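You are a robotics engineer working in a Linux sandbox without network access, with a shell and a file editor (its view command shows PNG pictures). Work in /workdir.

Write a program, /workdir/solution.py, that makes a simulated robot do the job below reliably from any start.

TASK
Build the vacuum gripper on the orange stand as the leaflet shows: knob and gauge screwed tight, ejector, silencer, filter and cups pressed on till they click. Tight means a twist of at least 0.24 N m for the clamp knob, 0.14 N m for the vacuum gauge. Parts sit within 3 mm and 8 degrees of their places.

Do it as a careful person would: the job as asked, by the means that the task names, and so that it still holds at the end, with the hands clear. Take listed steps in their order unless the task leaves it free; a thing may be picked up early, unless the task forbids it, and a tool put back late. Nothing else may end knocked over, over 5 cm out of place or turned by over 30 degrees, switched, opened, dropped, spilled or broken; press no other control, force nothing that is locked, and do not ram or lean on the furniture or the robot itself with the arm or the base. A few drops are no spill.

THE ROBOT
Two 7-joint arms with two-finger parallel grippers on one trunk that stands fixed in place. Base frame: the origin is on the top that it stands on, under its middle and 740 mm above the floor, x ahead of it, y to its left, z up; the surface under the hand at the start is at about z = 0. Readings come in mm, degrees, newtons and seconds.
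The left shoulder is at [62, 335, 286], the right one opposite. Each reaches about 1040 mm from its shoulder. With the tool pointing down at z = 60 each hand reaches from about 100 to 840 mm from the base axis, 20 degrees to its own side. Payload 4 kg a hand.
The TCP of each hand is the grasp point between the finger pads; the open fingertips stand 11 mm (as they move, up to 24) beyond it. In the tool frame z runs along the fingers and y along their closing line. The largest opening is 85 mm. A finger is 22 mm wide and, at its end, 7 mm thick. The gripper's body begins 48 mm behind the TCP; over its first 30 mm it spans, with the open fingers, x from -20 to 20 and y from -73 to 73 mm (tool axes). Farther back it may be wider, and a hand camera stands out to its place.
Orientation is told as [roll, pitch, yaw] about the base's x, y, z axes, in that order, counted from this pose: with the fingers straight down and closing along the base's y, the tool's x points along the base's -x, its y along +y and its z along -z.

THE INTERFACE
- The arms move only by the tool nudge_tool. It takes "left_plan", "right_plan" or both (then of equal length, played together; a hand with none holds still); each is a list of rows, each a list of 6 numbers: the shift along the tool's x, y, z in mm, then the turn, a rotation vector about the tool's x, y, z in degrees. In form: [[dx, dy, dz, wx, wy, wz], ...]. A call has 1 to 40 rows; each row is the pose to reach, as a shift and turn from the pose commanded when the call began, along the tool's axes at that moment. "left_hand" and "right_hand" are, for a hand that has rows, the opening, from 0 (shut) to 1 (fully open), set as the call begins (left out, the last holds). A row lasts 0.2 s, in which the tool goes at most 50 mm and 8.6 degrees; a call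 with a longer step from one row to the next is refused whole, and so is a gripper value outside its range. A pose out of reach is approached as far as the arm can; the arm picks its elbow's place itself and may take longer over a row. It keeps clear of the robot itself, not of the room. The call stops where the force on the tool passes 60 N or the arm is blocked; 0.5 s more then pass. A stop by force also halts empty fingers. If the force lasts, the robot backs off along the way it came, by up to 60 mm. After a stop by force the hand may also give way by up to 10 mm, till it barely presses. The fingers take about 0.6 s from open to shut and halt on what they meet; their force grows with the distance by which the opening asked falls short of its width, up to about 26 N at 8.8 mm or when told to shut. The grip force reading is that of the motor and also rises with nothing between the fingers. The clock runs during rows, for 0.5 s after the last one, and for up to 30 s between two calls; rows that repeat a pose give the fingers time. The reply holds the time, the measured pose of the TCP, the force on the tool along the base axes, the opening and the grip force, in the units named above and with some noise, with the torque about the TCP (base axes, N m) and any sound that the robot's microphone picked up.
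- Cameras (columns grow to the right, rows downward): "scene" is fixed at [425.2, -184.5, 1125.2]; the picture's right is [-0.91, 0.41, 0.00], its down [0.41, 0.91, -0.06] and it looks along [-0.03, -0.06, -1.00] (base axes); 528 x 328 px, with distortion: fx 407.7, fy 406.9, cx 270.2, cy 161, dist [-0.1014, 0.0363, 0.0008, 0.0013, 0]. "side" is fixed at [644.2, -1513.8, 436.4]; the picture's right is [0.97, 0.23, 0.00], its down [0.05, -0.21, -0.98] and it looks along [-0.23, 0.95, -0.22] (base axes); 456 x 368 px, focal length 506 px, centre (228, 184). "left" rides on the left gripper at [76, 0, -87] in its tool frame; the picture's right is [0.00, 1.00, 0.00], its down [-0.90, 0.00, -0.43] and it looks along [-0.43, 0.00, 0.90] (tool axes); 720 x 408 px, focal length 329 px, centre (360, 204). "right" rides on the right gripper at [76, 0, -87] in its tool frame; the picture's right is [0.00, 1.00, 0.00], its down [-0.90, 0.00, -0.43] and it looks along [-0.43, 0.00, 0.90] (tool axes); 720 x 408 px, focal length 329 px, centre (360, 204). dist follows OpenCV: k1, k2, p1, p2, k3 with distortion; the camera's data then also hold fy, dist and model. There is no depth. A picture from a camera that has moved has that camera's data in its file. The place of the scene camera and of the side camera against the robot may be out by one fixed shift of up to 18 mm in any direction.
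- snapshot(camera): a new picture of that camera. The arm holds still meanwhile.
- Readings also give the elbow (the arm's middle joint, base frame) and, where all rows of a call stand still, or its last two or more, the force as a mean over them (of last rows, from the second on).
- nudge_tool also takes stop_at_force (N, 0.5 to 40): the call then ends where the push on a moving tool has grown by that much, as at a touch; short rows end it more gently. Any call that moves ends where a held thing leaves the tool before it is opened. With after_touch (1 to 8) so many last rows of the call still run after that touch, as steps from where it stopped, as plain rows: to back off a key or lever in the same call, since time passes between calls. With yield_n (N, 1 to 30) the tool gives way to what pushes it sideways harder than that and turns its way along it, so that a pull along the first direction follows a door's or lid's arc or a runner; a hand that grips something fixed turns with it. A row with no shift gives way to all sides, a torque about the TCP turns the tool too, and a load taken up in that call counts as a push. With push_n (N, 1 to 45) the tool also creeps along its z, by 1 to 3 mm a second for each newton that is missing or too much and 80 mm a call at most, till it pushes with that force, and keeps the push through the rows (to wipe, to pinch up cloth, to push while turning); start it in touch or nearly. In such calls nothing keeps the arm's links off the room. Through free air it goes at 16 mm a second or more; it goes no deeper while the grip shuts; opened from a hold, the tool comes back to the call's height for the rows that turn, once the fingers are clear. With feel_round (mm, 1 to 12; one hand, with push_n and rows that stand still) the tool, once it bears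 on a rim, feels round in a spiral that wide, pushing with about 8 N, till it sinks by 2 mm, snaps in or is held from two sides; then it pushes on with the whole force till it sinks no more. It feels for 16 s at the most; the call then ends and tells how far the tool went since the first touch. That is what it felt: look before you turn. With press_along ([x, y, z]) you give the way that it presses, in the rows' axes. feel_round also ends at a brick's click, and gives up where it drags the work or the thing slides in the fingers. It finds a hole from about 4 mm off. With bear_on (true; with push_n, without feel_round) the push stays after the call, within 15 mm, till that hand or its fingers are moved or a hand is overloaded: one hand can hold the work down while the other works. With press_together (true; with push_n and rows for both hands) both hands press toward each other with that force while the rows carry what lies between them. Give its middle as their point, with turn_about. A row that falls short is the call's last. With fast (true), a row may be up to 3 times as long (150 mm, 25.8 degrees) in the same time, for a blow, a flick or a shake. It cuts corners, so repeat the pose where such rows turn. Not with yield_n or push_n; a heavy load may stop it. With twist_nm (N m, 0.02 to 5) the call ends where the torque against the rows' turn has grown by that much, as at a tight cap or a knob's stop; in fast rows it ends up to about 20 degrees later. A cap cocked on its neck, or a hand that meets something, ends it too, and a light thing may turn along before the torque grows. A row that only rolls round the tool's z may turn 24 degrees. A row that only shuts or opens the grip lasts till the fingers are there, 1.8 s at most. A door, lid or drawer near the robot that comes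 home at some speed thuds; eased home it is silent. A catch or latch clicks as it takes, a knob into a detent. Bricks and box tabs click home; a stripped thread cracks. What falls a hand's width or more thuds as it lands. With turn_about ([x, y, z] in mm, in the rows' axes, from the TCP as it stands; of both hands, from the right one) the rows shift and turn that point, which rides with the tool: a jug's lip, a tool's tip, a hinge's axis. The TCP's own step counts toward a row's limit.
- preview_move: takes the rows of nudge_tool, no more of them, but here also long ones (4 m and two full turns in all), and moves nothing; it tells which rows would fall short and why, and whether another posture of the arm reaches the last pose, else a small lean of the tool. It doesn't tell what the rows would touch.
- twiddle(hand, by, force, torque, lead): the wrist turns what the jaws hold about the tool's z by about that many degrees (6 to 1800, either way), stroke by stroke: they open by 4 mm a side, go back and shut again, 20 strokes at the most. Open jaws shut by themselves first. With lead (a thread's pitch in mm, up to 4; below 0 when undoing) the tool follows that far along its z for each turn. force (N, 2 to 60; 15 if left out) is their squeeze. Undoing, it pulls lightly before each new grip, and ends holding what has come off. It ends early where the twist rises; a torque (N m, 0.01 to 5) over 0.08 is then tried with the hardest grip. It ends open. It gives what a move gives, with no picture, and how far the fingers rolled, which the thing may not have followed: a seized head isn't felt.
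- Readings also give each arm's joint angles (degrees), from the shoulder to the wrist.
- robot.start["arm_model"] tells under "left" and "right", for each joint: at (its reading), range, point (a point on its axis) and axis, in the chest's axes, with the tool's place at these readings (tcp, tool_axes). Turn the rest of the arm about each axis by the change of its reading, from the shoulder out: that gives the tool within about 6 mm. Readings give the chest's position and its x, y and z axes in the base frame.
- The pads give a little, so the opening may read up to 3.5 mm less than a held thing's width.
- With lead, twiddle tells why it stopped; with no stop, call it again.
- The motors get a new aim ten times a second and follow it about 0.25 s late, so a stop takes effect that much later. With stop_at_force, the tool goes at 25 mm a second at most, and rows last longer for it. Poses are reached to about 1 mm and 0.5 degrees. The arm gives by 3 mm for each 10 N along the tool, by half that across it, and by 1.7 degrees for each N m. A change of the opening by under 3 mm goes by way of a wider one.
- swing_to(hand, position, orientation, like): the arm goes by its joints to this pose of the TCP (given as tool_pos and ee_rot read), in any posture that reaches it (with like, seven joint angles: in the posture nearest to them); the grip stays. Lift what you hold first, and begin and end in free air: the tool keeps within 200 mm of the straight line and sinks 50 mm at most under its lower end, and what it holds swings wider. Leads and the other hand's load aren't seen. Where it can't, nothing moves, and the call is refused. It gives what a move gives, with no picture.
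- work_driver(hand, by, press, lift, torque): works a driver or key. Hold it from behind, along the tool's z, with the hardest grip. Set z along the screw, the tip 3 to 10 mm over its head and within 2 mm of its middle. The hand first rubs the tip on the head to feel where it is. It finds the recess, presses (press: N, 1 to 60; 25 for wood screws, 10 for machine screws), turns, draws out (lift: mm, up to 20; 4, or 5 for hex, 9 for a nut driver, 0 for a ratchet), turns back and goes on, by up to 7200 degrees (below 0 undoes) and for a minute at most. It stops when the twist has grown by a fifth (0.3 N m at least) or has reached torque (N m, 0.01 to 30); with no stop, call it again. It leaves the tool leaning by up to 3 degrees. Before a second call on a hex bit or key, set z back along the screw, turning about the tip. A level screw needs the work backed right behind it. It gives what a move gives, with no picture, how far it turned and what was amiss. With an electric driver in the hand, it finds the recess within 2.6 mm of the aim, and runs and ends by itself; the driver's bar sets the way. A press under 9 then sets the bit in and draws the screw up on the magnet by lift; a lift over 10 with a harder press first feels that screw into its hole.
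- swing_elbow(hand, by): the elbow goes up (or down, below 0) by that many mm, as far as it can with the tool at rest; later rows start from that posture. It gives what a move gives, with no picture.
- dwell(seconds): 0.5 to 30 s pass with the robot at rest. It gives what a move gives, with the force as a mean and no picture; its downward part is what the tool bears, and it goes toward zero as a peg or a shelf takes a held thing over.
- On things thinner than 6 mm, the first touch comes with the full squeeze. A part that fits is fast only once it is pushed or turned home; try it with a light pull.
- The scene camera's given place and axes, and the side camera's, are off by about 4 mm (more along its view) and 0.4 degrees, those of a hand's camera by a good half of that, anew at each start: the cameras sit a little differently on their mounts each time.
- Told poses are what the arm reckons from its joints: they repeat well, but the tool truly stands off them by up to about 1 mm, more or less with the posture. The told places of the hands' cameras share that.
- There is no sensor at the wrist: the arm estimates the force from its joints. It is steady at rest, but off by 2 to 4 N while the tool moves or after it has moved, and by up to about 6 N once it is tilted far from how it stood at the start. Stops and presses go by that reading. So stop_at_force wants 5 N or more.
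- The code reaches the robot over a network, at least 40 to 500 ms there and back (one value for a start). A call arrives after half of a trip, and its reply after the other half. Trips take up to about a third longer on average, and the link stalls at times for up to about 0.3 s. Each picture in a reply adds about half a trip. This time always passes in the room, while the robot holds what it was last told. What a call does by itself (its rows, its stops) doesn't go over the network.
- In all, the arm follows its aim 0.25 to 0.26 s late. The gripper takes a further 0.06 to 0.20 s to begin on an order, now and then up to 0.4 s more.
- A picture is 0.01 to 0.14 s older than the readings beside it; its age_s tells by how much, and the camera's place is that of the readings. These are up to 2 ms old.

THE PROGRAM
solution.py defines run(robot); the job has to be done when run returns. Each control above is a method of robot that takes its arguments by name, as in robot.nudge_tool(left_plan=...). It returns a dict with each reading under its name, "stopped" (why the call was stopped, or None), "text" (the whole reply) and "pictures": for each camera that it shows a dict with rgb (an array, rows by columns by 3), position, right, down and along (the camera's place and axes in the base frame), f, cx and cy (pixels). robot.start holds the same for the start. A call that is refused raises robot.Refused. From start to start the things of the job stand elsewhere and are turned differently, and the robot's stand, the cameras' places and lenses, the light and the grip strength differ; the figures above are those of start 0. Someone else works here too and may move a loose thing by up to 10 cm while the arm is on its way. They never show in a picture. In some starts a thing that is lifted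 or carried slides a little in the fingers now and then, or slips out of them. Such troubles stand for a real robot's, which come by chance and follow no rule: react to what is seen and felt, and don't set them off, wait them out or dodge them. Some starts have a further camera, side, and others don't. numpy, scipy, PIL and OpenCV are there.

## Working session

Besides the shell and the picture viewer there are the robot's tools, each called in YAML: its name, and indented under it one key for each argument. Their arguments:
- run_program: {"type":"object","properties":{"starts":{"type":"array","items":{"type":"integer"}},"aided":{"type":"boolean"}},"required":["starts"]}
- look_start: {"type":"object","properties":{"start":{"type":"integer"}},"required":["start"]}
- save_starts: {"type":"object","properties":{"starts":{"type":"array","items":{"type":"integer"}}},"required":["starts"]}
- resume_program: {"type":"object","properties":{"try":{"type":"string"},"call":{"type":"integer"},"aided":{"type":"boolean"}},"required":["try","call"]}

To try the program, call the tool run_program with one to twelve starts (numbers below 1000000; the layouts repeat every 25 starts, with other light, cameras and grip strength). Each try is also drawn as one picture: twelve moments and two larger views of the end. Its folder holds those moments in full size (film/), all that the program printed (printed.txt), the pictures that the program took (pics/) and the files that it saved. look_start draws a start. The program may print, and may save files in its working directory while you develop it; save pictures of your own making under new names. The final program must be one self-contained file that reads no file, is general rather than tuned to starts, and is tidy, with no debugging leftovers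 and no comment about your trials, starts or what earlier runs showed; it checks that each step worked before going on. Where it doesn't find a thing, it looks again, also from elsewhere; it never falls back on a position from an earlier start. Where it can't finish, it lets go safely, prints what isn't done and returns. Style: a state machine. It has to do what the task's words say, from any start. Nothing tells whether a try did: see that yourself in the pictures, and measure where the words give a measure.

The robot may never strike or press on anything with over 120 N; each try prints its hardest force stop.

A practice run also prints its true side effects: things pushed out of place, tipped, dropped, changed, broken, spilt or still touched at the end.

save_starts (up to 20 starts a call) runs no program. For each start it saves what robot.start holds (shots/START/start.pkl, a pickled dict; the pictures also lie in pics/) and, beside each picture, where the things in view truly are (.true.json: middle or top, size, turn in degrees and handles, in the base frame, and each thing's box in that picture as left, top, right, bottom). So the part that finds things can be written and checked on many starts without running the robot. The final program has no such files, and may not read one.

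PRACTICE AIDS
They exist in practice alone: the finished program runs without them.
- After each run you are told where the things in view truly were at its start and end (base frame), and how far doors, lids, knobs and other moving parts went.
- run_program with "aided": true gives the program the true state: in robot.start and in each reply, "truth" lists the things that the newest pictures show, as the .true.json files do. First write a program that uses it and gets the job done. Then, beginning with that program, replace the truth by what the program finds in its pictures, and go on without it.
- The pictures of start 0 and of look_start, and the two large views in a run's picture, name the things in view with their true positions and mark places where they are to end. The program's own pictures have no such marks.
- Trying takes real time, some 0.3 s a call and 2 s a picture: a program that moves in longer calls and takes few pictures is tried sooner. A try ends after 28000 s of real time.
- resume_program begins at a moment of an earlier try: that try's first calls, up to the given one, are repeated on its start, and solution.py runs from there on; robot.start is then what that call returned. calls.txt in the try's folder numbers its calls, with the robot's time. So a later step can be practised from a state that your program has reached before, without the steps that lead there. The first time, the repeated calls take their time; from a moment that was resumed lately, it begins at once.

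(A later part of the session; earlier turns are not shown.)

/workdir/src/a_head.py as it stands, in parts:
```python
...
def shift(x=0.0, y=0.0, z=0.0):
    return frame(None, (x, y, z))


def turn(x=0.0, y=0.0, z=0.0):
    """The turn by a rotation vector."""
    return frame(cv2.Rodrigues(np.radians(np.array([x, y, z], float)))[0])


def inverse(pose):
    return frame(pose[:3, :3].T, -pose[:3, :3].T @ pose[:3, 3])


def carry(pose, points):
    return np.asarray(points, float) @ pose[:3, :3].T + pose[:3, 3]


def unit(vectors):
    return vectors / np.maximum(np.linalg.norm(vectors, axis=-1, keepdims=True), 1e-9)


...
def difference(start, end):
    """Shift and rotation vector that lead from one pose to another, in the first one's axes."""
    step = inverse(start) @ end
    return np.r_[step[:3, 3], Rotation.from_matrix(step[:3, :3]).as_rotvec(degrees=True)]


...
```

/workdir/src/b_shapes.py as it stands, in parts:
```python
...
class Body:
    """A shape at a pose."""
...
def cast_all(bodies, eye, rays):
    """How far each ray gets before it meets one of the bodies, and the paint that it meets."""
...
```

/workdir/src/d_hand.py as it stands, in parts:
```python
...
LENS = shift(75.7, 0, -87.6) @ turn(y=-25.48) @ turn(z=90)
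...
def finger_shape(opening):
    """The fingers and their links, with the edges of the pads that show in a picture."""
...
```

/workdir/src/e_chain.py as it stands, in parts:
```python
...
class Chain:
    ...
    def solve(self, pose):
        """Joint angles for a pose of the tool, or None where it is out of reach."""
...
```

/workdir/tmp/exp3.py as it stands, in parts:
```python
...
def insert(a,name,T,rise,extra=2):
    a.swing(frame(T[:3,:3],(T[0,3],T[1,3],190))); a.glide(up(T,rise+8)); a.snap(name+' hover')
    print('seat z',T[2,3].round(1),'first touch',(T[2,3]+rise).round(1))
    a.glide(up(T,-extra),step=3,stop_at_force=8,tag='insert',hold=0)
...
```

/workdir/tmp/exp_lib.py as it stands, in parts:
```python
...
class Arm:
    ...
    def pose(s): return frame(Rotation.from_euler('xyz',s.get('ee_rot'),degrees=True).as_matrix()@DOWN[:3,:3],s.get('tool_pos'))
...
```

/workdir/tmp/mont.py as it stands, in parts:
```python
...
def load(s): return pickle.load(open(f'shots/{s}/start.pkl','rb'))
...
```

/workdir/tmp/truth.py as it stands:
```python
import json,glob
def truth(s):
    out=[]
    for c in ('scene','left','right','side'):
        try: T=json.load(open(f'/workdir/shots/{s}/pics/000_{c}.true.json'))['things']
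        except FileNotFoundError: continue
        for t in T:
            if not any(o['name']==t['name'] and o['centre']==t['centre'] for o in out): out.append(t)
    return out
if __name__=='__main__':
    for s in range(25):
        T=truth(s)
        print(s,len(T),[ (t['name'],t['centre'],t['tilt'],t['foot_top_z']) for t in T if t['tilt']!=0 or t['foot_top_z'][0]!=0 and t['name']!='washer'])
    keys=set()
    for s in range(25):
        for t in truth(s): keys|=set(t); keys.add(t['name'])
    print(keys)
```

```bash
cd /workdir; d=$(ls -d runs/* | tail -1); echo $d; grep -v -e ' glide ' -e 'want' -e ' swing ' -e ' back ' $d/printed.txt | sed -e 's/the commanded pose now lies.*//; s/the force on the tool changed by as much as was asked/touch/; s/T=\[[^]]*\]//' | tr -s ' ' | cut -c1-300
```

```text
runs/012_start8
===== adapter plate ('left', (59, 90))
 6 t=55.7/2.2 grip l p=[ 199.9 -378.2 22.2] r=[-0.1 0.2 59.2] F=[0.2 1.4 0.5] w=54.1 g=34.9 
seat z 62.2 first touch 103.5
 12 t=66.9/4.6 insert l p=[ 302.6 -150.6 62.3] r=[ 0. 0.1 90.2] F=[-0.9 2.9 4.9] w=54.1 g=34.6 
 13 t=68.3/1.5 grip l p=[ 302.6 -150.6 62.2] r=[ 0. 0.1 90.2] F=[-0.2 1.8 1.5] w=66.6 g=0.1 
[('adapter plate', [303.0, -150.0, 46.0], -90.0, 0, [40.0, 52.0])]
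===== gripper frame ('right', (220, 90))
 24 t=91.4/1.4 grip r p=[166.4 145.7 22. ] r=[ -0.1 -0.3 -139.8] F=[ 0.1 -3.2 3.7] w=51.8 g=34.7 
seat z 74.1 first touch 103.4
 30 t=104.8/6.2 insert r p=[ 302.3 -149.4 73.8] r=[-0.2 -0.3 90. ] F=[ 2.1 -1.5 -2.2] w=51.8 g=34.8 stopped in row 14 (right hand): touch; 
 31 t=106.0/2.0 grip r p=[ 302.6 -149.6 74. ] r=[ 0. 0. 90.] F=[ 1.2 -2. 0.1] w=64.0 g=0.1 
[('gripper frame', [302.0, -151.0, 81.0], -90.0, 0, [52.0, 110.0])]
===== washer ('left', (90, 90))
 42 t=129.9/1.5 grip l p=[ 206.8 -283.2 36.3] r=[-0.2 0.1 90.1] F=[ 0.7 1.9 -0.1] w=24.0 g=34.9 
seat z 85.4 first touch 104.7
 48 t=138.5/3.3 insert l p=[ 302.8 -150.1 88.1] r=[ 0. 0. 90.1] F=[-0.5 3.4 6.5] w=24.0 g=34.7 
 49 t=140.2/2.9 grip l p=[ 302.7 -149.9 88. ] r=[ 0.2 0.1 90.1] F=[0.7 1.4 0. ] w=35.5 g=0.0 
[('gripper frame', [302.0, -151.0, 81.0], -90.0, 0, [52.0, 110.0]), ('washer', [302.0, -150.0, 66.0], -62.0, 0, [64.0, 68.0])]
===== clamp knob ('left', (90, 0))
 59 t=152.1/1.7 grip l p=[ 178.1 -172. 28.3] r=[ 0. 0.1 90.1] F=[-0.4 2.2 -0.3] w=32.0 g=34.9 
seat z 94.4 first touch 109.7
 65 t=164.7/3.0 insert l p=[ 302.2 -150. 103.8] r=[0. 0.2 0.1] F=[-0.5 3.5 1.5] w=32.0 g=34.8 stopped in row 8 (left hand): touch; 
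 66 t=168.2/4.3 stroke l p=[ 302.1 -150. 103.6] r=[ 0.1 0. -109.2] F=[-2.9 1.3 -1.7] w=32.0 g=35.0 left hand out of reach, approached as far as the arm can: row 6 (row 6: joint 7 at its end (1 is at the shoulder); short by 0.0 mm and 22.0 degrees)
 67 t=169.2/0.9 grip l p=[ 302.4 -150. 103.6] r=[ 0.1 0. -109.7] F=[-0.4 0.9 -0.5] w=40.6 g=0.0 
 69 t=173.7/1.3 grip l p=[ 302.1 -150.1 103. ] r=[ 0.1 0.1 110.7] F=[ 0. 0.8 -1.1] w=31.4 g=34.6 
 70 t=178.2/8.0 stroke l p=[ 302.2 -149.4 102.1] r=[ 0.2 -0.2 -109.4] F=[-0.2 1.8 -2.7] w=31.4 g=34.9 
 71 t=180.5/2.2 grip l p=[ 302. -149.5 102.8] r=[ 0. 0.2 -109.4] F=[ 0.2 1.5 -0.3] w=41.3 g=0.0 
 73 t=185.2/1.3 grip l p=[ 302.6 -150.7 102.1] r=[ 0.3 0.2 110.4] F=[-0.2 0.6 -0.8] w=31.7 g=34.7 
 74 t=188.9/5.2 stroke l p=[ 302.2 -149.4 101.4] r=[ -0.2 0. -109.6] F=[-2.5 2.3 0.5] w=31.7 g=34.6 
 75 t=190.5/2.3 grip l p=[ 302.5 -149.7 101.9] r=[ -0.2 0. -109.7] F=[ 2.5 1.5 -0.1] w=41.6 g=0.1 
 77 t=195.8/1.6 grip l p=[ 302.2 -150.2 101.7] r=[ -0.1 0.2 110.5] F=[-0.9 1.8 2.3] w=32.0 g=34.4 
 78 t=199.2/4.9 stroke l p=[ 302.2 -149.4 101.3] r=[ 0. -0.1 -109.5] F=[-1.6 1.5 -0.6] w=32.0 g=34.5 
 79 t=200.5/1.9 grip l p=[ 302.6 -149.4 101.6] r=[ 0. -0.1 -109.5] F=[-0.8 1.7 -0.2] w=40.6 g=0.0 
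 81 t=205.2/1.5 grip l p=[ 302.1 -150.2 100.3] r=[ 0.1 0.1 110.4] F=[-0.9 0.3 -0.8] w=31.4 g=34.3 
 82 t=208.8/6.3 stroke l p=[ 302.3 -149.5 99.6] r=[ 0.1 -0.2 -109.4] F=[-4. 2.8 0.2] w=31.4 g=34.7 
 83 t=210.0/1.4 grip l p=[ 302.3 -149.4 100.7] r=[ 0.1 -0.2 -109.6] F=[1.7 2.3 0.4] w=41.3 g=0.0 
 85 t=214.5/1.2 grip l p=[ 302.1 -149.8 99.8] r=[ 0.1 0.1 110.6] F=[0.3 1. 0. ] w=31.7 g=35.0 
 86 t=218.0/5.0 stroke l p=[ 302.1 -149.9 99.1] r=[ 0. -0.2 -109.6] F=[-4.8 2. 0. ] w=31.7 g=34.7 
 87 t=220.2/2.6 grip l p=[ 302.3 -150. 99.3] r=[ 0.2 -0.2 -109.9] F=[ 0.6 2.5 -0.6] w=41.6 g=0.2 
 89 t=224.9/2.0 grip l p=[ 302.2 -150. 99.1] r=[ -0.1 0.1 110.7] F=[ 0.1 2.3 -0.8] w=32.0 g=34.7 
 90 t=228.4/5.6 stroke l p=[ 302.1 -149.8 98.6] r=[ -0.1 -0.2 -109.5] F=[-2.3 1.9 -0.4] w=32.0 g=35.0 
 91 t=229.7/1.2 grip l p=[ 302.9 -149.5 98.9] r=[ 0. -0.1 -109.5] F=[-0.7 1.8 -1. ] w=40.6 g=0.0 
 93 t=234.2/1.3 grip l p=[ 302.2 -149.8 97.8] r=[ 0.2 0. 110.6] F=[ 0.7 0.7 -0.6] w=31.4 g=35.0 
 94 t=237.8/11.1 stroke l p=[ 301.9 -149.9 97.2] r=[ 0.1 -0.2 -109.5] F=[-2.4 0.3 -1.3] w=30.7 g=34.9 
 95 t=239.3/2.6 grip l p=[ 302. -149.8 97.9] r=[ 0.1 -0.2 -109.7] F=[ 0.6 1.1 -0.2] w=41.3 g=0.1 
 97 t=244.2/1.6 grip l p=[ 302.2 -149.9 97.5] r=[ 0.3 0.2 110.6] F=[ 0. 1.4 -1.1] w=31.7 g=34.6 
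 98 t=247.7/8.8 stroke l p=[ 302.1 -150.1 96.9] r=[ 0. -0.1 -109.5] F=[-5.4 1.9 -0.9] w=31.7 g=34.5 
 99 t=249.3/2.4 grip l p=[ 302.2 -150.1 97. ] r=[ 0.1 -0.1 -109.7] F=[-0.8 2.2 -0.5] w=40.6 g=0.0 
101 t=254.0/2.1 grip l p=[ 302.2 -149.8 96.6] r=[ -0.1 0.2 110.5] F=[-0.2 1.7 -0.3] w=32.0 g=34.9 
102 t=257.6/8.1 stroke l p=[ 302.2 -149.8 95.9] r=[ 0. -0.1 -109.4] F=[-2.1 1.8 -0.4] w=32.0 g=34.6 
103 t=259.2/1.3 grip l p=[ 302.8 -150. 96.4] r=[ 0. -0.1 -109.3] F=[0.2 2.8 0.5] w=40.6 g=0.0 
105 t=263.9/2.2 grip l p=[ 302.3 -149.9 95.5] r=[ -0.1 -0.2 110.6] F=[ 0.7 1.2 -0.2] w=30.7 g=34.5 
106 t=265.7/4.3 stroke l p=[ 302.1 -149.8 95.3] r=[-0.1 -0.2 31.1] F=[ 0.4 0.4 -0.7] w=30.7 g=34.6 stopped in row 5 (left hand): the torque grew by the amount asked; the commanded pose is now the measured one
107 t=277.6/21.1 twiddle l p=[ 302. -149.9 95.4] r=[-0.1 -0.4 29.4] F=[-0.5 1.4 -0.2] w=47.4 g=0.1 fingers rolled: 1.0 | strokes: 2 | stopped: the twist at the wrist rose to the torque asked for
108 t=278.9/1.5 grip l p=[ 302. -149.9 95.3] r=[-0.1 -0.4 29.4] F=[-0.4 1.1 -0.1] w=44.2 g=0.0 
[('gripper frame', [302.0, -151.0, 81.0], -90.0, 0, [52.0, 110.0]), ('clamp knob', [302.0, -150.0, 76.0], -107.0, 0, [68.0, 84.0])]
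===== vacuum gauge ('left', (120, 90))
118 t=293.3/5.1 grip l p=[ 334.9 -245.6 87.5] r=[ -2.1 1.1 122.3] F=[6.9 9.6 8.1] w=32.0 g=15.6 
seat z 96.3 first touch 105.3
124 t=301.9/3.6 insert l p=[ 302.4 -208.3 96.8] r=[ 0. 0.1 90.2] F=[-0.8 3.5 4. ] w=0.0 g=26.9 
125 t=304.0/9.1 twiddle l p=[ 302.4 -207.9 96.8] r=[ 0. 0.1 90.2] F=[0.4 1.7 0.2] w=0.0 g=26.5 fingers rolled: 0.0 | strokes: 0 | stopped: the jaws are shut, and hold nothing
126 t=305.2/2.5 grip l p=[ 302.4 -208. 96.9] r=[ 0. 0.1 89.9] F=[ 0.4 1.6 -0.6] w=45.4 g=0.1 
[('gripper frame', [301.0, -151.0, 81.0], -94.0, 0, [52.0, 110.0])]
===== ejector ('left', (150, 90))
136 t=319.3/1.2 grip l p=[123.9 -33. 29.9] r=[ -0.1 0. 149.8] F=[1.4 1.7 0.1] w=21.8 g=34.7 
seat z 92.0 first touch 101.3
142 t=330.1/3.0 insert l p=[ 302.3 -103.1 103. ] r=[ 0.1 -0.2 90.2] F=[1.4 2.8 0.7] w=21.8 g=34.9 stopped in row 5 (left hand): touch; 
143 t=331.3/2.3 push10 l p=[ 302.4 -103.4 102.9] r=[ 0. -0.1 90.2] F=[ 0.2 5. 10.7] w=21.8 g=34.8 
144 t=332.6/2.5 push16 l p=[ 302.5 -103.8 102.9] r=[-0.1 0. 90.2] F=[-0.9 6.6 15.4] w=21.8 g=35.0 
145 t=333.8/2.5 push22 l p=[ 302.6 -104.3 102.4] r=[-0.2 0.2 90.2] F=[-1.2 7.5 21.2] w=21.8 g=34.9 
146 t=335.0/3.1 push30 l p=[ 305.1 -104.2 93.6] r=[-0.2 0.3 90.2] F=[-0.3 9.6 30.2] w=21.8 g=34.7 heard: snap
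147 t=336.4/3.4 pull l p=[ 305.1 -104.2 93.6] r=[-0.1 0.2 90.2] F=[3.3 2.6 7.7] w=21.8 g=34.7 
148 t=338.0/3.2 grip l p=[ 305.1 -104.2 93.5] r=[-0.1 0.3 90.2] F=[1.3 2.6 1.4] w=34.6 g=0.1 
[('gripper frame', [301.0, -151.0, 81.0], -94.0, 0, [52.0, 110.0]), ('ejector', [305.0, -105.0, 81.0], 70.0, 0, [64.0, 98.0])]
===== silencer ('left', (90, 90))
158 t=349.4/1.0 grip l p=[412. -95.1 29.1] r=[-0.2 0.1 90. ] F=[0.6 0.5 0.8] w=16.0 g=35.1 
seat z 116.2 first touch 125.2
164 t=356.6/2.9 insert l p=[ 302.4 -103.1 127.1] r=[-0.2 0.1 90. ] F=[-0.5 2.5 1.1] w=16.0 g=35.3 stopped in row 5 (left hand): touch; 
165 t=357.8/2.2 push10 l p=[ 303.9 -104.4 125.6] r=[-0.4 0.3 90. ] F=[0.4 2.1 6.6] w=16.0 g=35.3 
166 t=359.0/2.4 push16 l p=[ 304.8 -105. 119.3] r=[-0.4 0.4 90. ] F=[ 1.1 2.9 11.9] w=16.0 g=35.0 heard: snap
167 t=360.2/2.6 push22 l p=[ 304.9 -105. 119.3] r=[-0.5 0.4 90. ] F=[-0.6 6.1 22.2] w=16.0 g=34.5 
168 t=361.4/2.6 push30 l p=[ 304.9 -105.4 117.6] r=[-0.6 0.6 90.1] F=[-1.5 7.6 27.2] w=16.0 g=34.4 
169 t=362.8/2.8 pull l p=[ 304.8 -105.3 117.6] r=[-0.5 0.5 90.1] F=[ 2.5 -1.1 4.5] w=16.0 g=34.7 
170 t=364.3/2.7 grip l p=[ 304.8 -105.3 117.4] r=[-0.4 0.5 90.1] F=[-0.7 0.8 0. ] w=28.2 g=0.0 
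[('gripper frame', [301.0, -151.0, 81.0], -94.0, 0, [52.0, 110.0]), ('silencer', [305.0, -105.0, 102.0], 180.0, 0, [90.0, 114.0])]
===== air filter ('right', (180, 270))
181 t=384.2/1.5 grip r p=[ 396.9 -267. 36.1] r=[ -0.2 0.2 -179.8] F=[-0.5 -0.8 1.3] w=20.8 g=34.9 
seat z 98.1 first touch 107.4
187 t=393.3/2.5 insert r p=[302.3 -61.6 109.2] r=[ 0.1 0. -89.8] F=[ 0.7 -0.2 1.4] w=20.8 g=34.1 stopped in row 5 (right hand): touch; 
188 t=394.6/2.4 push10 r p=[302.5 -61.4 109. ] r=[ 0.2 0. -89.8] F=[-1.2 -1.5 9.9] w=20.8 g=35.0 
189 t=395.8/2.4 push16 r p=[302.9 -60.8 108.7] r=[ 0.3 0. -89.8] F=[-1.5 -2.1 15.7] w=20.8 g=35.1 
190 t=397.1/2.7 push22 r p=[303.1 -60.2 108.7] r=[ 0.5 0. -89.8] F=[-1.1 -3.2 21.3] w=20.8 g=34.8 
191 t=398.3/2.3 push30 r p=[303.5 -58.2 107.5] r=[ 0.6 0.3 -89.8] F=[-2.1 -2.3 25.1] w=20.8 g=34.5 
192 t=399.7/2.3 pull r p=[302.5 -60.7 108.3] r=[ 0.1 0. -89.8] F=[ 1.3 -0.8 1.8] w=20.8 g=35.0 
193 t=400.7/1.7 grip r p=[302.4 -60.8 108.2] r=[ 0.1 0. -89.8] F=[ 1.3 -0.9 -0.2] w=33.3 g=0.1 
[('gripper frame', [301.0, -151.0, 81.0], -94.0, 0, [52.0, 110.0])]
===== stem sleeve ('right', (180, 180))
203 t=416.4/1.3 grip r p=[209.9 -30.2 41.9] r=[ -0.2 0.1 -180. ] F=[ 1.9 -1.4 2.2] w=17.9 g=34.4 
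seat z 104.2 first touch 152.2
209 t=423.4/3.3 insert r p=[351.1 -61. 152.1] r=[ -0.1 0.1 180. ] F=[-0.2 0.1 1.1] w=17.9 g=34.5 stopped in row 5 (right hand): touch; 
210 t=424.6/2.3 grip r p=[351.1 -61. 152.1] r=[ -0.1 0.1 180. ] F=[ 0. -0.1 0.4] w=29.4 g=0.0 
[('gripper frame', [301.0, -151.0, 81.0], -94.0, 0, [52.0, 110.0])]
===== suction cup ('left', (120, 180))
221 t=446.5/1.3 grip l p=[ 321.6 -316.2 40.4] r=[ -0.2 -0.1 120.2] F=[ 0.9 1.7 -2.6] w=31.7 g=34.9 
seat z 129.4 first touch 141.4
227 t=456.2/3.0 insert l p=[350.6 -61.4 141.3] r=[ 0.1 0. 179.9] F=[-0.9 2.4 -0.7] w=31.7 g=35.2 stopped in row 6 (left hand): touch; 
228 t=457.4/2.6 push10 l p=[350.7 -61.6 141.2] r=[ 0.3 0.2 179.9] F=[-2.9 5.8 11.4] w=31.7 g=34.8 
229 t=458.6/2.5 push16 l p=[350.8 -61.7 141.1] r=[ 0.5 0.3 179.9] F=[-2.9 4.7 14.6] w=31.7 g=35.0 
230 t=459.9/2.5 push22 l p=[351. -62. 141.1] r=[ 0.6 0.4 179.9] F=[-4. 6.6 21.6] w=31.7 g=34.8 
231 t=461.1/3.0 push30 l p=[351.4 -62.5 141. ] r=[ 0.7 0.5 179.9] F=[-6.2 8.2 29. ] w=31.7 g=34.9 
232 t=462.5/3.0 pull l p=[351.7 -62.6 141.3] r=[ 0.5 0.3 179.8] F=[-0.7 1.3 6.4] w=31.7 g=35.4 
233 t=463.9/2.3 grip l p=[351.4 -62.2 141.2] r=[ 0.5 0.2 179.8] F=[ 0.6 1.5 -2.3] w=44.5 g=0.0 heard: thud
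[('gripper frame', [301.0, -151.0, 81.0], -94.0, 0, [52.0, 110.0])]
```

```bash
cd /workdir; cat > tmp/mont2.py <<'EOF'
import pickle,sys,cv2,numpy as np
log=pickle.load(open(sys.argv[1],'rb'))
idx=[int(i) for i in sys.argv[2].split(',')] if len(sys.argv)>2 else None
if idx is None:
    for i,e in enumerate(log): print(i,e['name'],e['hand'],e['pose'][:3,3].round(1),e['width'])
else:
    T=[]
    for i in idx:
        im=log[i]['pic']['rgb'].copy(); cv2.putText(im,f"{i} {log[i]['name']}",(5,15),0,.5,(255,255,0),1); T.append(im)
    while len(T)%2: T.append(T[0]*0)
    cv2.imwrite('tmp/show.png',np.vstack([np.hstack(T[i:i+2]) for i in range(0,len(T),2)])[...,::-1])
EOF
python3 tmp/mont2.py runs/012_start8/log.pkl; python3 tmp/mont2.py runs/012_start8/log.pkl 1,4,7,10,16,19
```

```text
0 adapter plate before left [ 199.4 -377.9   82.3] 85.1
1 adapter plate hover left [ 302.2 -149.3  111.1] 54.1
2 adapter plate after left [ 302.8 -150.6  120.7] 85.1
3 gripper frame before right [165.8 145.4  81.8] 84.8
4 gripper frame hover right [ 301.7 -150.7  111.5] 51.8
5 gripper frame after right [ 302.3 -150.3  133.5] 84.8
6 washer before left [ 207.  -282.6   96. ] 85.1
7 washer hover left [ 302.3 -150.   112.5] 24.0
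8 washer after left [ 302.3 -150.3  144.7] 85.1
9 clamp knob before left [ 178.1 -172.    88.2] 85.1
10 clamp knob hover left [ 302.3 -149.5  117.7] 32.0
11 clamp knob after left [ 302.1 -150.4  156. ] 85.1
12 vacuum gauge before left [ 312.2 -252.6   94.4] 85.1
13 vacuum gauge hover left [ 302.2 -207.9  113.5] 0.0
14 vacuum gauge after left [ 303.1 -207.8  157.6] 85.1
15 ejector before left [124.  -33.2  89.9] 85.1
16 ejector hover left [ 302.1 -103.5  109.4] 21.8
17 ejector after left [ 304.8 -104.5  156.5] 85.1
18 silencer before left [411.9 -94.5  89.5] 85.1
19 silencer hover left [ 302.4 -102.7  133.6] 16.0
20 silencer after left [ 304.8 -106.   180. ] 85.1
21 air filter before right [ 396.7 -267.    96.1] 84.8
22 air filter hover right [302.6 -61.7 115.4] 20.8
23 air filter after right [303.8 -58.2 169.8] 85.1
24 stem sleeve before right [210.4 -30.1 102.1] 85.1
25 stem sleeve hover right [350.3 -61.5 160. ] 17.9
26 stem sleeve after right [351.2 -60.1 211.3] 85.1
27 suction cup before left [ 322.1 -316.   100.2] 85.1
28 suction cup hover left [350.5 -61.4 149.2] 31.7
29 suction cup after left [351.2 -62.9 203.5] 84.8
```

View /workdir/tmp/show.png

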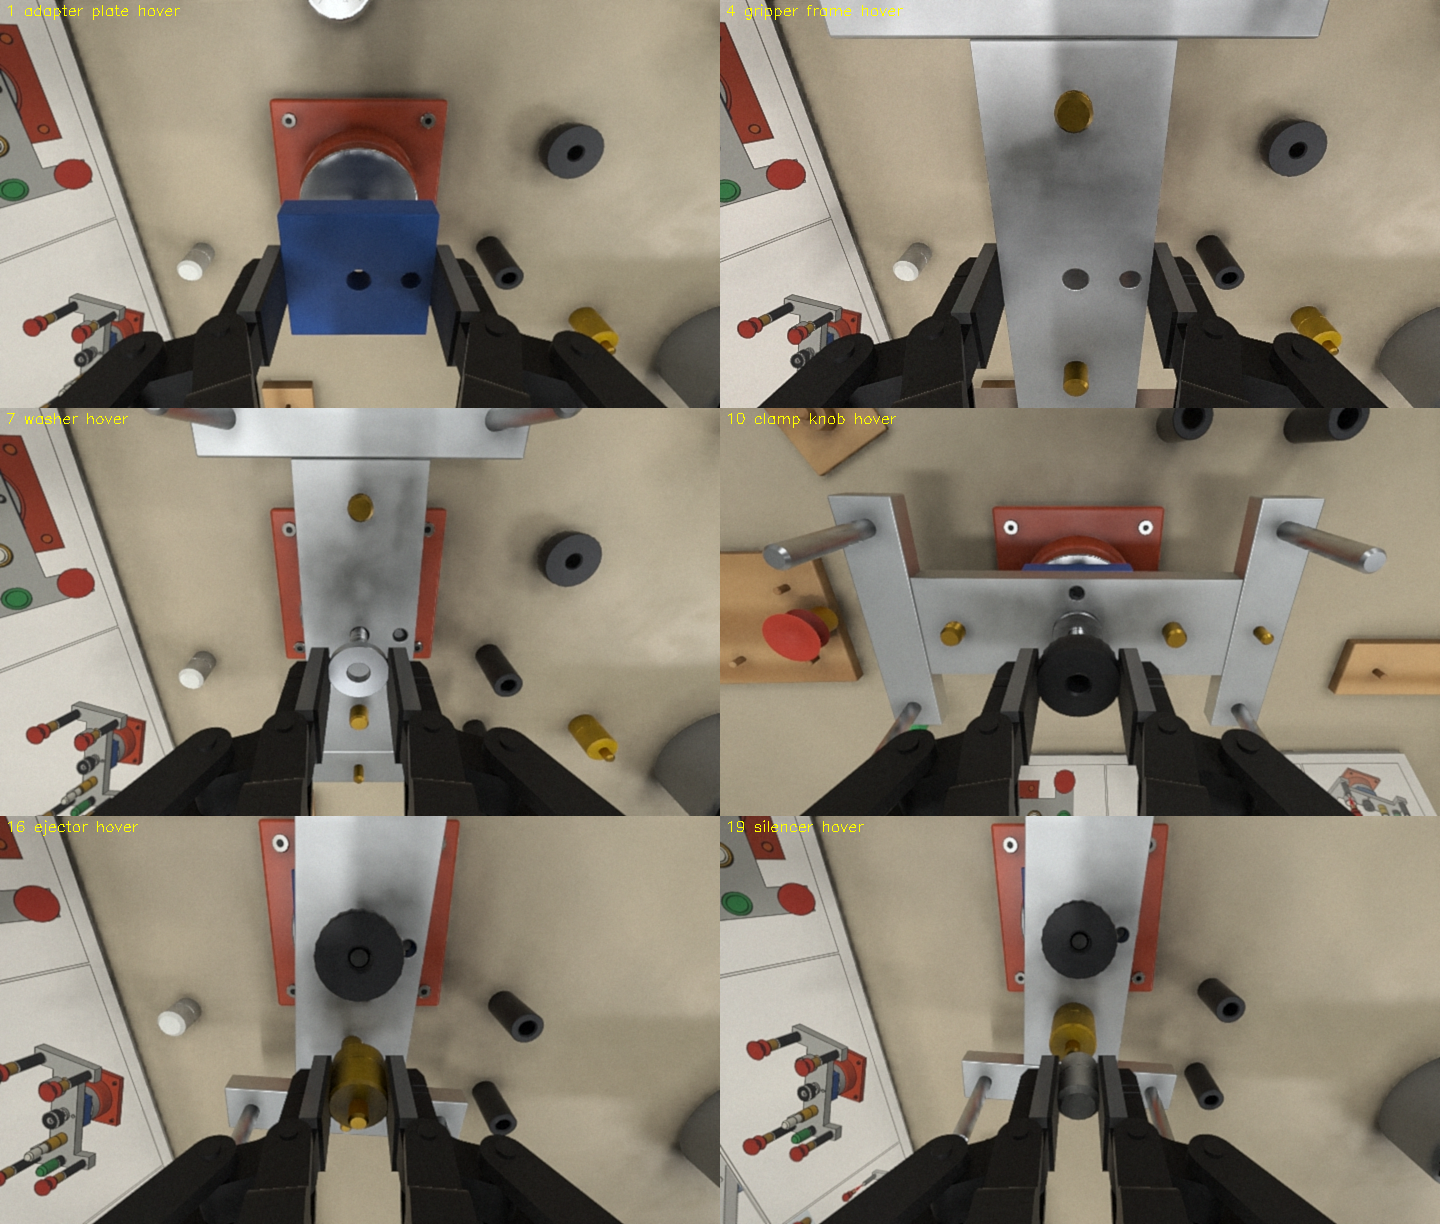

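```bash
cd /workdir; python3 - <<'EOF'
import cv2,numpy as np,pickle
T=[]
for s in range(25,61):
    st=pickle.load(open(f'shots/{s}/start.pkl','rb'))
    im=cv2.resize(st['pictures']['right' if s%2 else 'left']['rgb'],(300,170),interpolation=cv2.INTER_AREA)
    cv2.putText(im,str(s),(3,14),0,.5,(255,255,0),1); T.append(im)
cv2.imwrite('tmp/show.png',np.vstack([np.hstack(T[i:i+6]) for i in range(0,36,6)])[...,::-1])
EOF
```

```text
(no output)
```

View /workdir/tmp/show.png

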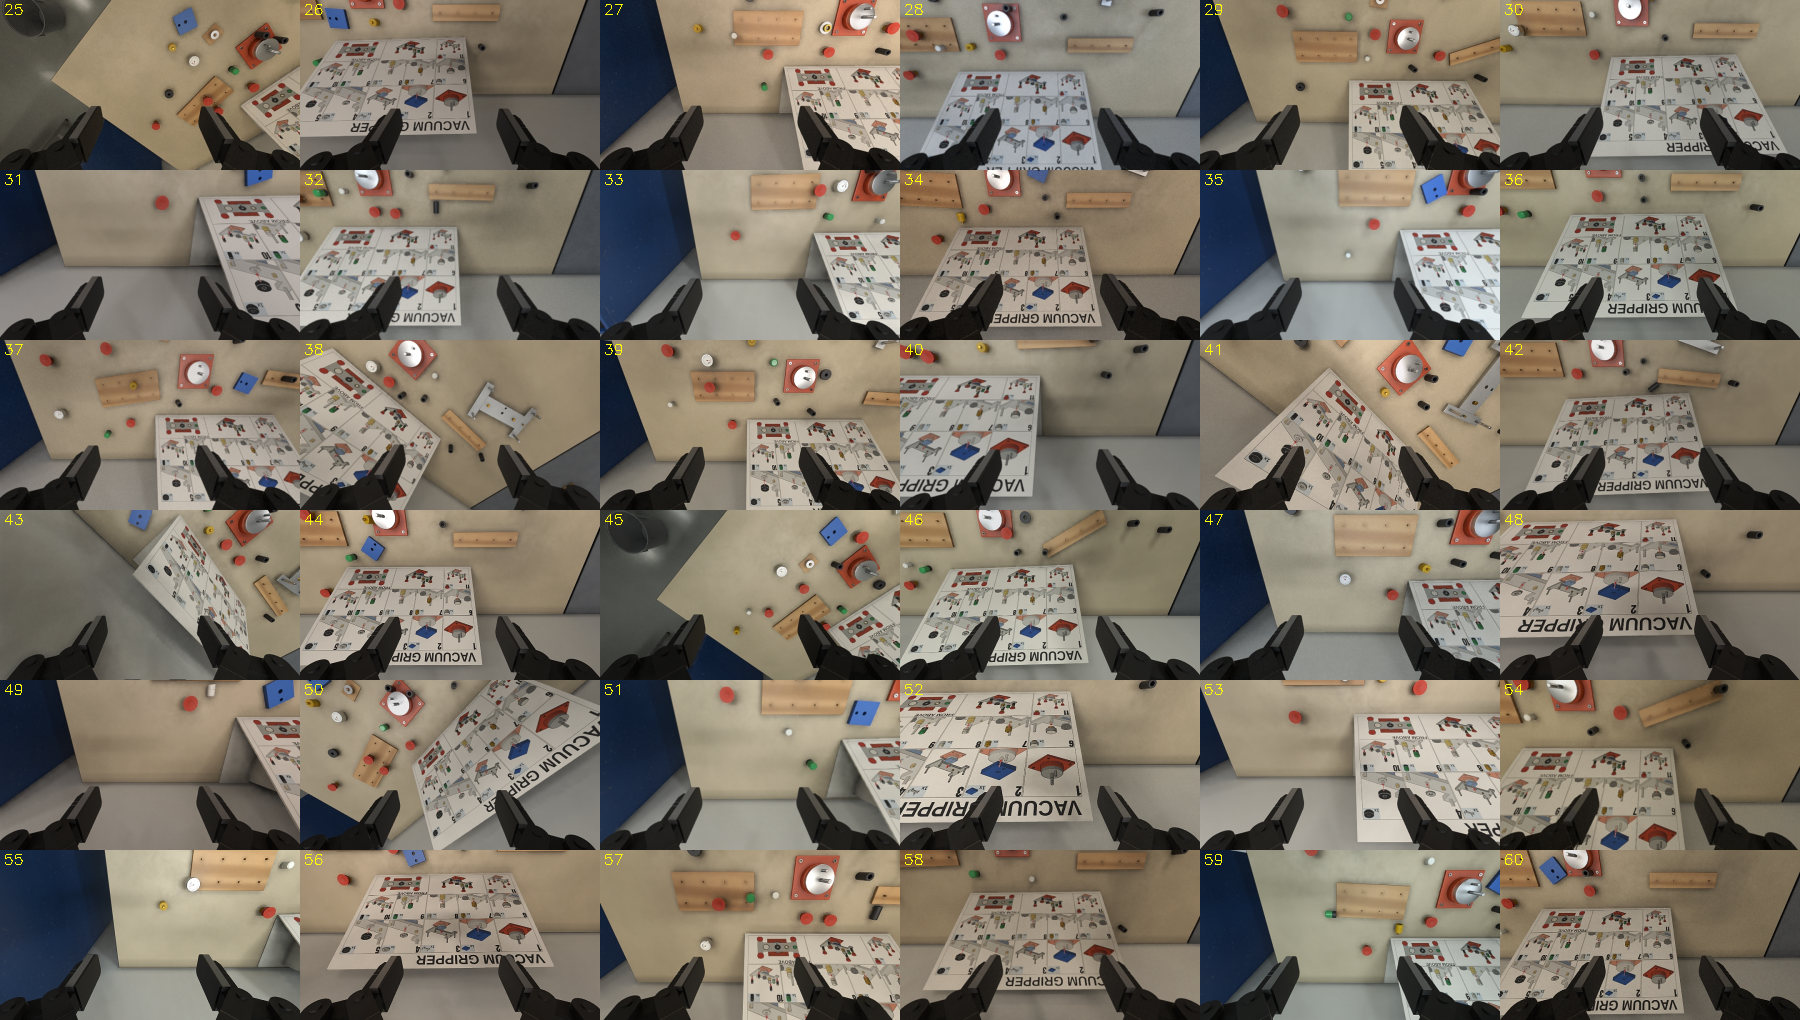

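```bash
cd /workdir; python3 - <<'EOF'
import cv2,numpy as np,pickle,sys
sys.path.insert(0,'tmp')
from truth import truth
T=[]
for s in range(0,65):
    st=pickle.load(open(f'shots/{s}/start.pkl','rb'))
    if 'side' not in st['pictures']: continue
    p=st['pictures']['side']; im=cv2.resize(p['rgb'],None,fx=2,fy=2,interpolation=cv2.INTER_CUBIC)
    R=np.array([p['right'],p['down'],p['along']]).T
    def pr(X):
        d=(np.array(X,float)-p['position'])@R; return tuple(np.round((np.array([p['cx'],p['cy']])+p['f']*d[:2]/d[2])*2).astype(int))
    for z in range(0,900,100): cv2.circle(im,pr((0,0,z)),2,(255,0,0),-1)
    for z in range(0,900,100): cv2.circle(im,pr((60,-330,z)),2,(0,255,0),-1)
    cv2.putText(im,f"{s} {np.round(p['position'])}",(3,24),0,.7,(255,255,0),1); T.append(im)
    if len(T)==4: break
cv2.imwrite('tmp/show.png',np.vstack([np.hstack(T[i:i+2]) for i in range(0,4,2)])[...,::-1])
for s in range(25): print(s,[(t['centre'],t['size'],t['yaw'],t['tilt']) for t in truth(s)+truth(s+25) if t['name']=='leaflet'][:1],[(t['centre'],t['size']) for t in truth(s)+truth(s+25) if t['name']=='washer rest'][:1])
EOF
```

```text
0 [] []
1 [] []
2 [] []
3 [] []
4 [] []
5 [] []
6 [] []
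7 [] []
8 [([548.0, -87.0, 133.0], [420.0, 193.0, 265.0], -90.0, 0)] []
9 [] []
10 [] []
11 [] []
12 [] []
13 [] []
14 [] []
15 [] []
16 [] []
17 [] []
18 [] []
19 [] []
20 [] []
21 [] []
22 [] []
23 [] []
24 [] []
```

View /workdir/tmp/show.png

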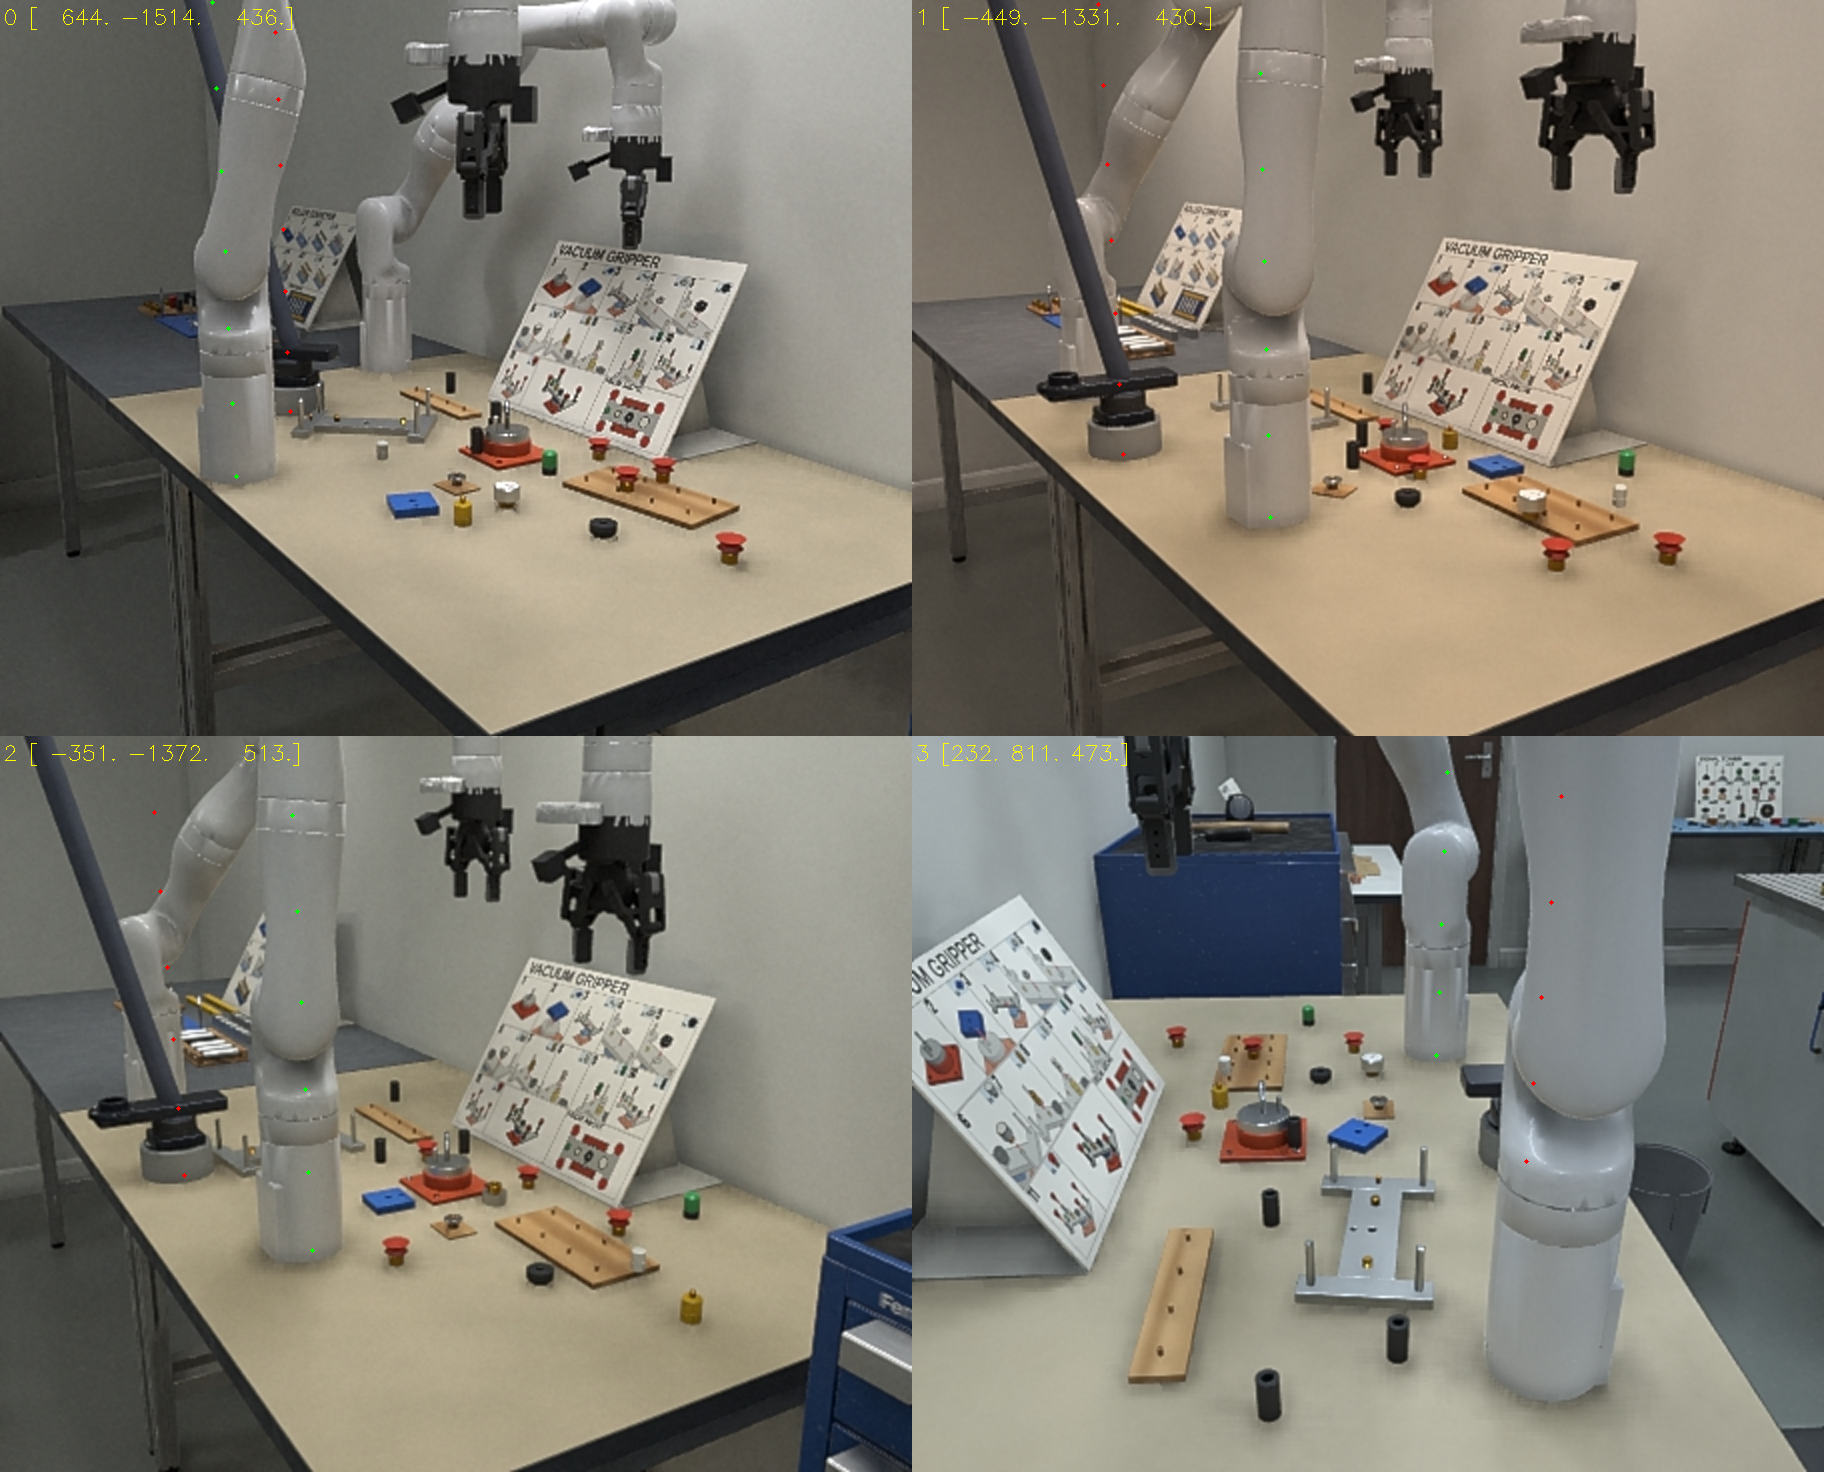

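```bash
cd /workdir; cat > src/f_sight.py <<'EOF'
# ---------------------------------------------------------------- pictures


class View:
    """A picture of a hand camera. Its hiders are the robot's own parts that stood in front of it."""

    def __init__(self, picture, pose, hiders=()):
        self.rgb = picture["rgb"]
        self.image = cv2.GaussianBlur(self.rgb.astype(np.float32), (0, 0), 0.6)
        self.size = np.array(self.rgb.shape[1::-1])
        self.focal, self.centre = picture["f"], np.array([picture["cx"], picture["cy"]], float)
        self.pose, self.hiders = pose, list(hiders)
        self.evidence = None

    @property
    def eye(self):
        return self.pose[:3, 3]

    def project(self, points):
        local = (points - self.eye) @ self.pose[:3, :3]
        return self.centre + self.focal * local[..., :2] / np.maximum(local[..., 2:], 1.0)

    def rays(self, pixels):
        flat = (np.asarray(pixels, float) - self.centre) / self.focal
        return unit(np.concatenate([flat, np.ones_like(flat[..., :1])], -1) @ self.pose[:3, :3].T)

    def on_level(self, pixels, height):
        rays = self.rays(pixels)
        return self.eye + rays * (height - self.eye[2]) / np.minimum(rays[..., 2:], -0.05)

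    def contains(self, pixels, border=3):
        return ((pixels > border) & (pixels < self.size - 1 - border)).all(-1)

    def shows(self, points, hiders=()):
        """Which points are in the picture with nothing in front of them."""
        shown = self.contains(self.project(points))
        offsets = points[shown] - self.eye
        depth, _ = cast_all([*self.hiders, *hiders], self.eye, unit(offsets))
        shown[shown] = depth > np.linalg.norm(offsets, axis=1) - 0.7
        return shown

    def nearest_edges(self, pixels, normals, reach):
        """How far along each normal the picture has an edge, and how much that edge counts."""
        steps = np.arange(-reach - 1, reach + 1.01, 0.5)
        profile = 0
        for aside in (-1, 0, 1):
            places = pixels + aside * normals[:, ::-1] * (1, -1)
            places = (places[:, None] + normals[:, None] * steps[:, None]).astype(np.float32)
            profile += cv2.remap(self.image, places, None, cv2.INTER_CUBIC, borderMode=cv2.BORDER_REPLICATE) / 3
        slope = np.linalg.norm(profile[:, 2:] - profile[:, :-2], axis=2)
        before, peak, after, steps = slope[:, :-2], slope[:, 1:-1], slope[:, 2:], steps[2:-2]
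        merit = ((peak >= after) & (peak > before)) * np.sqrt(peak) * np.exp(-0.5 * (steps / reach) ** 2)
        best = np.arange(len(pixels)), merit.argmax(1)
        bend = np.minimum(before[best] - 2 * peak[best] + after[best], -1e-6)
        offsets = steps[best[1]] + np.clip(0.25 * (before[best] - after[best]) / bend, -0.5, 0.5)
        return offsets, np.clip((peak[best] - 3) / 15, 0, 1) * (merit[best] > 0)


def edge_equations(view, bodies, hiders, anchor, reach):
    """Per visible edge point: its pixels per step of the anchor, its offset and its weight."""
    edges = []
    for body in bodies:
        found = body.shape.edges(carry(inverse(body.pose), view.eye))
        edges.append(np.c_[carry(body.pose, found[:, :3]), found[:, 3:] @ body.pose[:3, :3].T])
    edges = np.vstack(edges)
    points, directions = np.hsplit(edges[view.shows(edges[:, :3], [*bodies, *hiders])], 2)
    if not len(points):
        return np.zeros((0, 8))
    pixels = view.project(points)
    normals = unit(view.project(points + 0.1 * directions) - pixels)[:, ::-1] * (1, -1)
    axes = anchor[:3, :3].T
    moves = [*axes, *(np.radians(np.cross(axis, points - anchor[:3, 3])) for axis in axes)]
    rates = [((view.project(points + 0.01 * move) - pixels) * normals).sum(1) * 100 for move in moves]
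    return np.column_stack([*rates, *view.nearest_edges(pixels, normals, reach)])


def fit_edges(views, bodies, spread, reaches, hiders=(), anchor=None):
    """Moves the bodies as one till their edges lie on those in the views.

    The spread tells how far they may be expected to shift and turn, in the anchor's axes.
    Returns the move, as a pose to put in front of theirs, and the share of the edges that were found.
    """
    anchor = bodies[0].pose if anchor is None else anchor
    stiffness = np.diag(1 / np.maximum(spread, 1e-3) ** 2)
    total, move, share = np.zeros(6), np.eye(4), 0.0
    for reach in reaches:
        moved = [Body(body.shape, move @ body.pose) for body in bodies]
        rows = np.vstack([edge_equations(view, moved, hiders, move @ anchor, reach) for view in views])
        if len(rows) < 8:
            return move, 0.0
        rates, offsets, weights = rows[:, :6], rows[:, 6], rows[:, 7]
        step = np.zeros(6)
        for _ in range(8):
            trust = weights / (1 + (4 * (rates @ step - offsets) / reach) ** 2)
            step = np.linalg.solve(rates.T @ (trust[:, None] * rates) + stiffness,
                                   rates.T @ (trust * offsets) - stiffness @ total)
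        total += step
        move = anchor @ shift(*total[:3]) @ turn(*total[3:]) @ inverse(anchor)
        share = float(np.mean(np.sqrt(weights) * (np.abs(rates @ step - offsets) < 0.8)))
    return move, share


def calibrate_lens(picture, opening):
    """The camera's true pose in the tool's axes, from where the open fingers show in its picture."""
    fingers = Body(finger_shape(opening), np.eye(4))
    move, _ = fit_edges([View(picture, LENS)], [fingers], (1.5, 1.5, 3, 0.15, 0.15, 0.15),
                        (16, 12, 8, 6, 4, 3, 2, 2, 1.5), anchor=LENS)
    return inverse(move) @ LENS


EOF
cat > tmp/dev.py <<'EOF'
import sys,pickle,glob,time,os
sys.path.insert(0,'/workdir/tmp')
def load(upto='z'):
    return ''.join(open(f).read() for f in sorted(glob.glob('/workdir/src/*.py')) if os.path.basename(f)[0]<=upto)
def start(s): return pickle.load(open(f'/workdir/shots/{s}/start.pkl','rb'))
def tiles(T,n,name='/workdir/tmp/show.png'):
    import numpy as np,cv2
    T=list(T); h=max(t.shape[0] for t in T); w=max(t.shape[1] for t in T)
    T=[np.pad(t,((0,h-t.shape[0]+2),(0,w-t.shape[1]+2),(0,0))) for t in T]
    while len(T)%n: T.append(T[0]*0)
    cv2.imwrite(name,np.vstack([np.hstack(T[i:i+n]) for i in range(0,len(T),n)])[...,::-1])
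EOF
cat > tmp/t_cal.py <<'EOF'
from dev import *
exec(load('f'))
np.set_printoptions(suppress=True,precision=2,linewidth=160)
print(LENS)
D=[];t=time.time()
for s in range(65):
    st=start(s)
    for h in ('left','right'):
        L=calibrate_lens(st['pictures'][h],85.0); D.append(difference(LENS,L))
D=np.array(D); print(time.time()-t,D.mean(0),D.std(0),D.std(0)/np.sqrt(len(D)),np.abs(D).max(0))
print(difference(np.eye(4),LENS@shift(*D[16,:3])@inverse(LENS)),difference(np.eye(4),LENS@shift(*D[17,:3])@inverse(LENS)),D[16:18])
EOF
python3 tmp/t_cal.py
```

```text
[[  0.    -0.9   -0.43  75.7 ]
 [  1.     0.     0.     0.  ]
 [  0.    -0.43   0.9  -87.6 ]
 [  0.     0.     0.     1.  ]]
2.112382173538208 [ 0.04  0.35  0.67 -0.01  0.    0.  ] [1.01 0.77 1.46 0.01 0.02 0.01] [0.09 0.07 0.13 0.   0.   0.  ] [2.45 1.8  3.42 0.03 0.04 0.03]
[ 0.76  0.63 -0.57  0.    0.    0.  ] [-1.42  1.54  1.06  0.    0.    0.  ] [[ 0.63 -0.44 -0.85  0.01  0.01 -0.  ]
 [ 1.54  0.82  1.57 -0.01  0.03 -0.01]]
```

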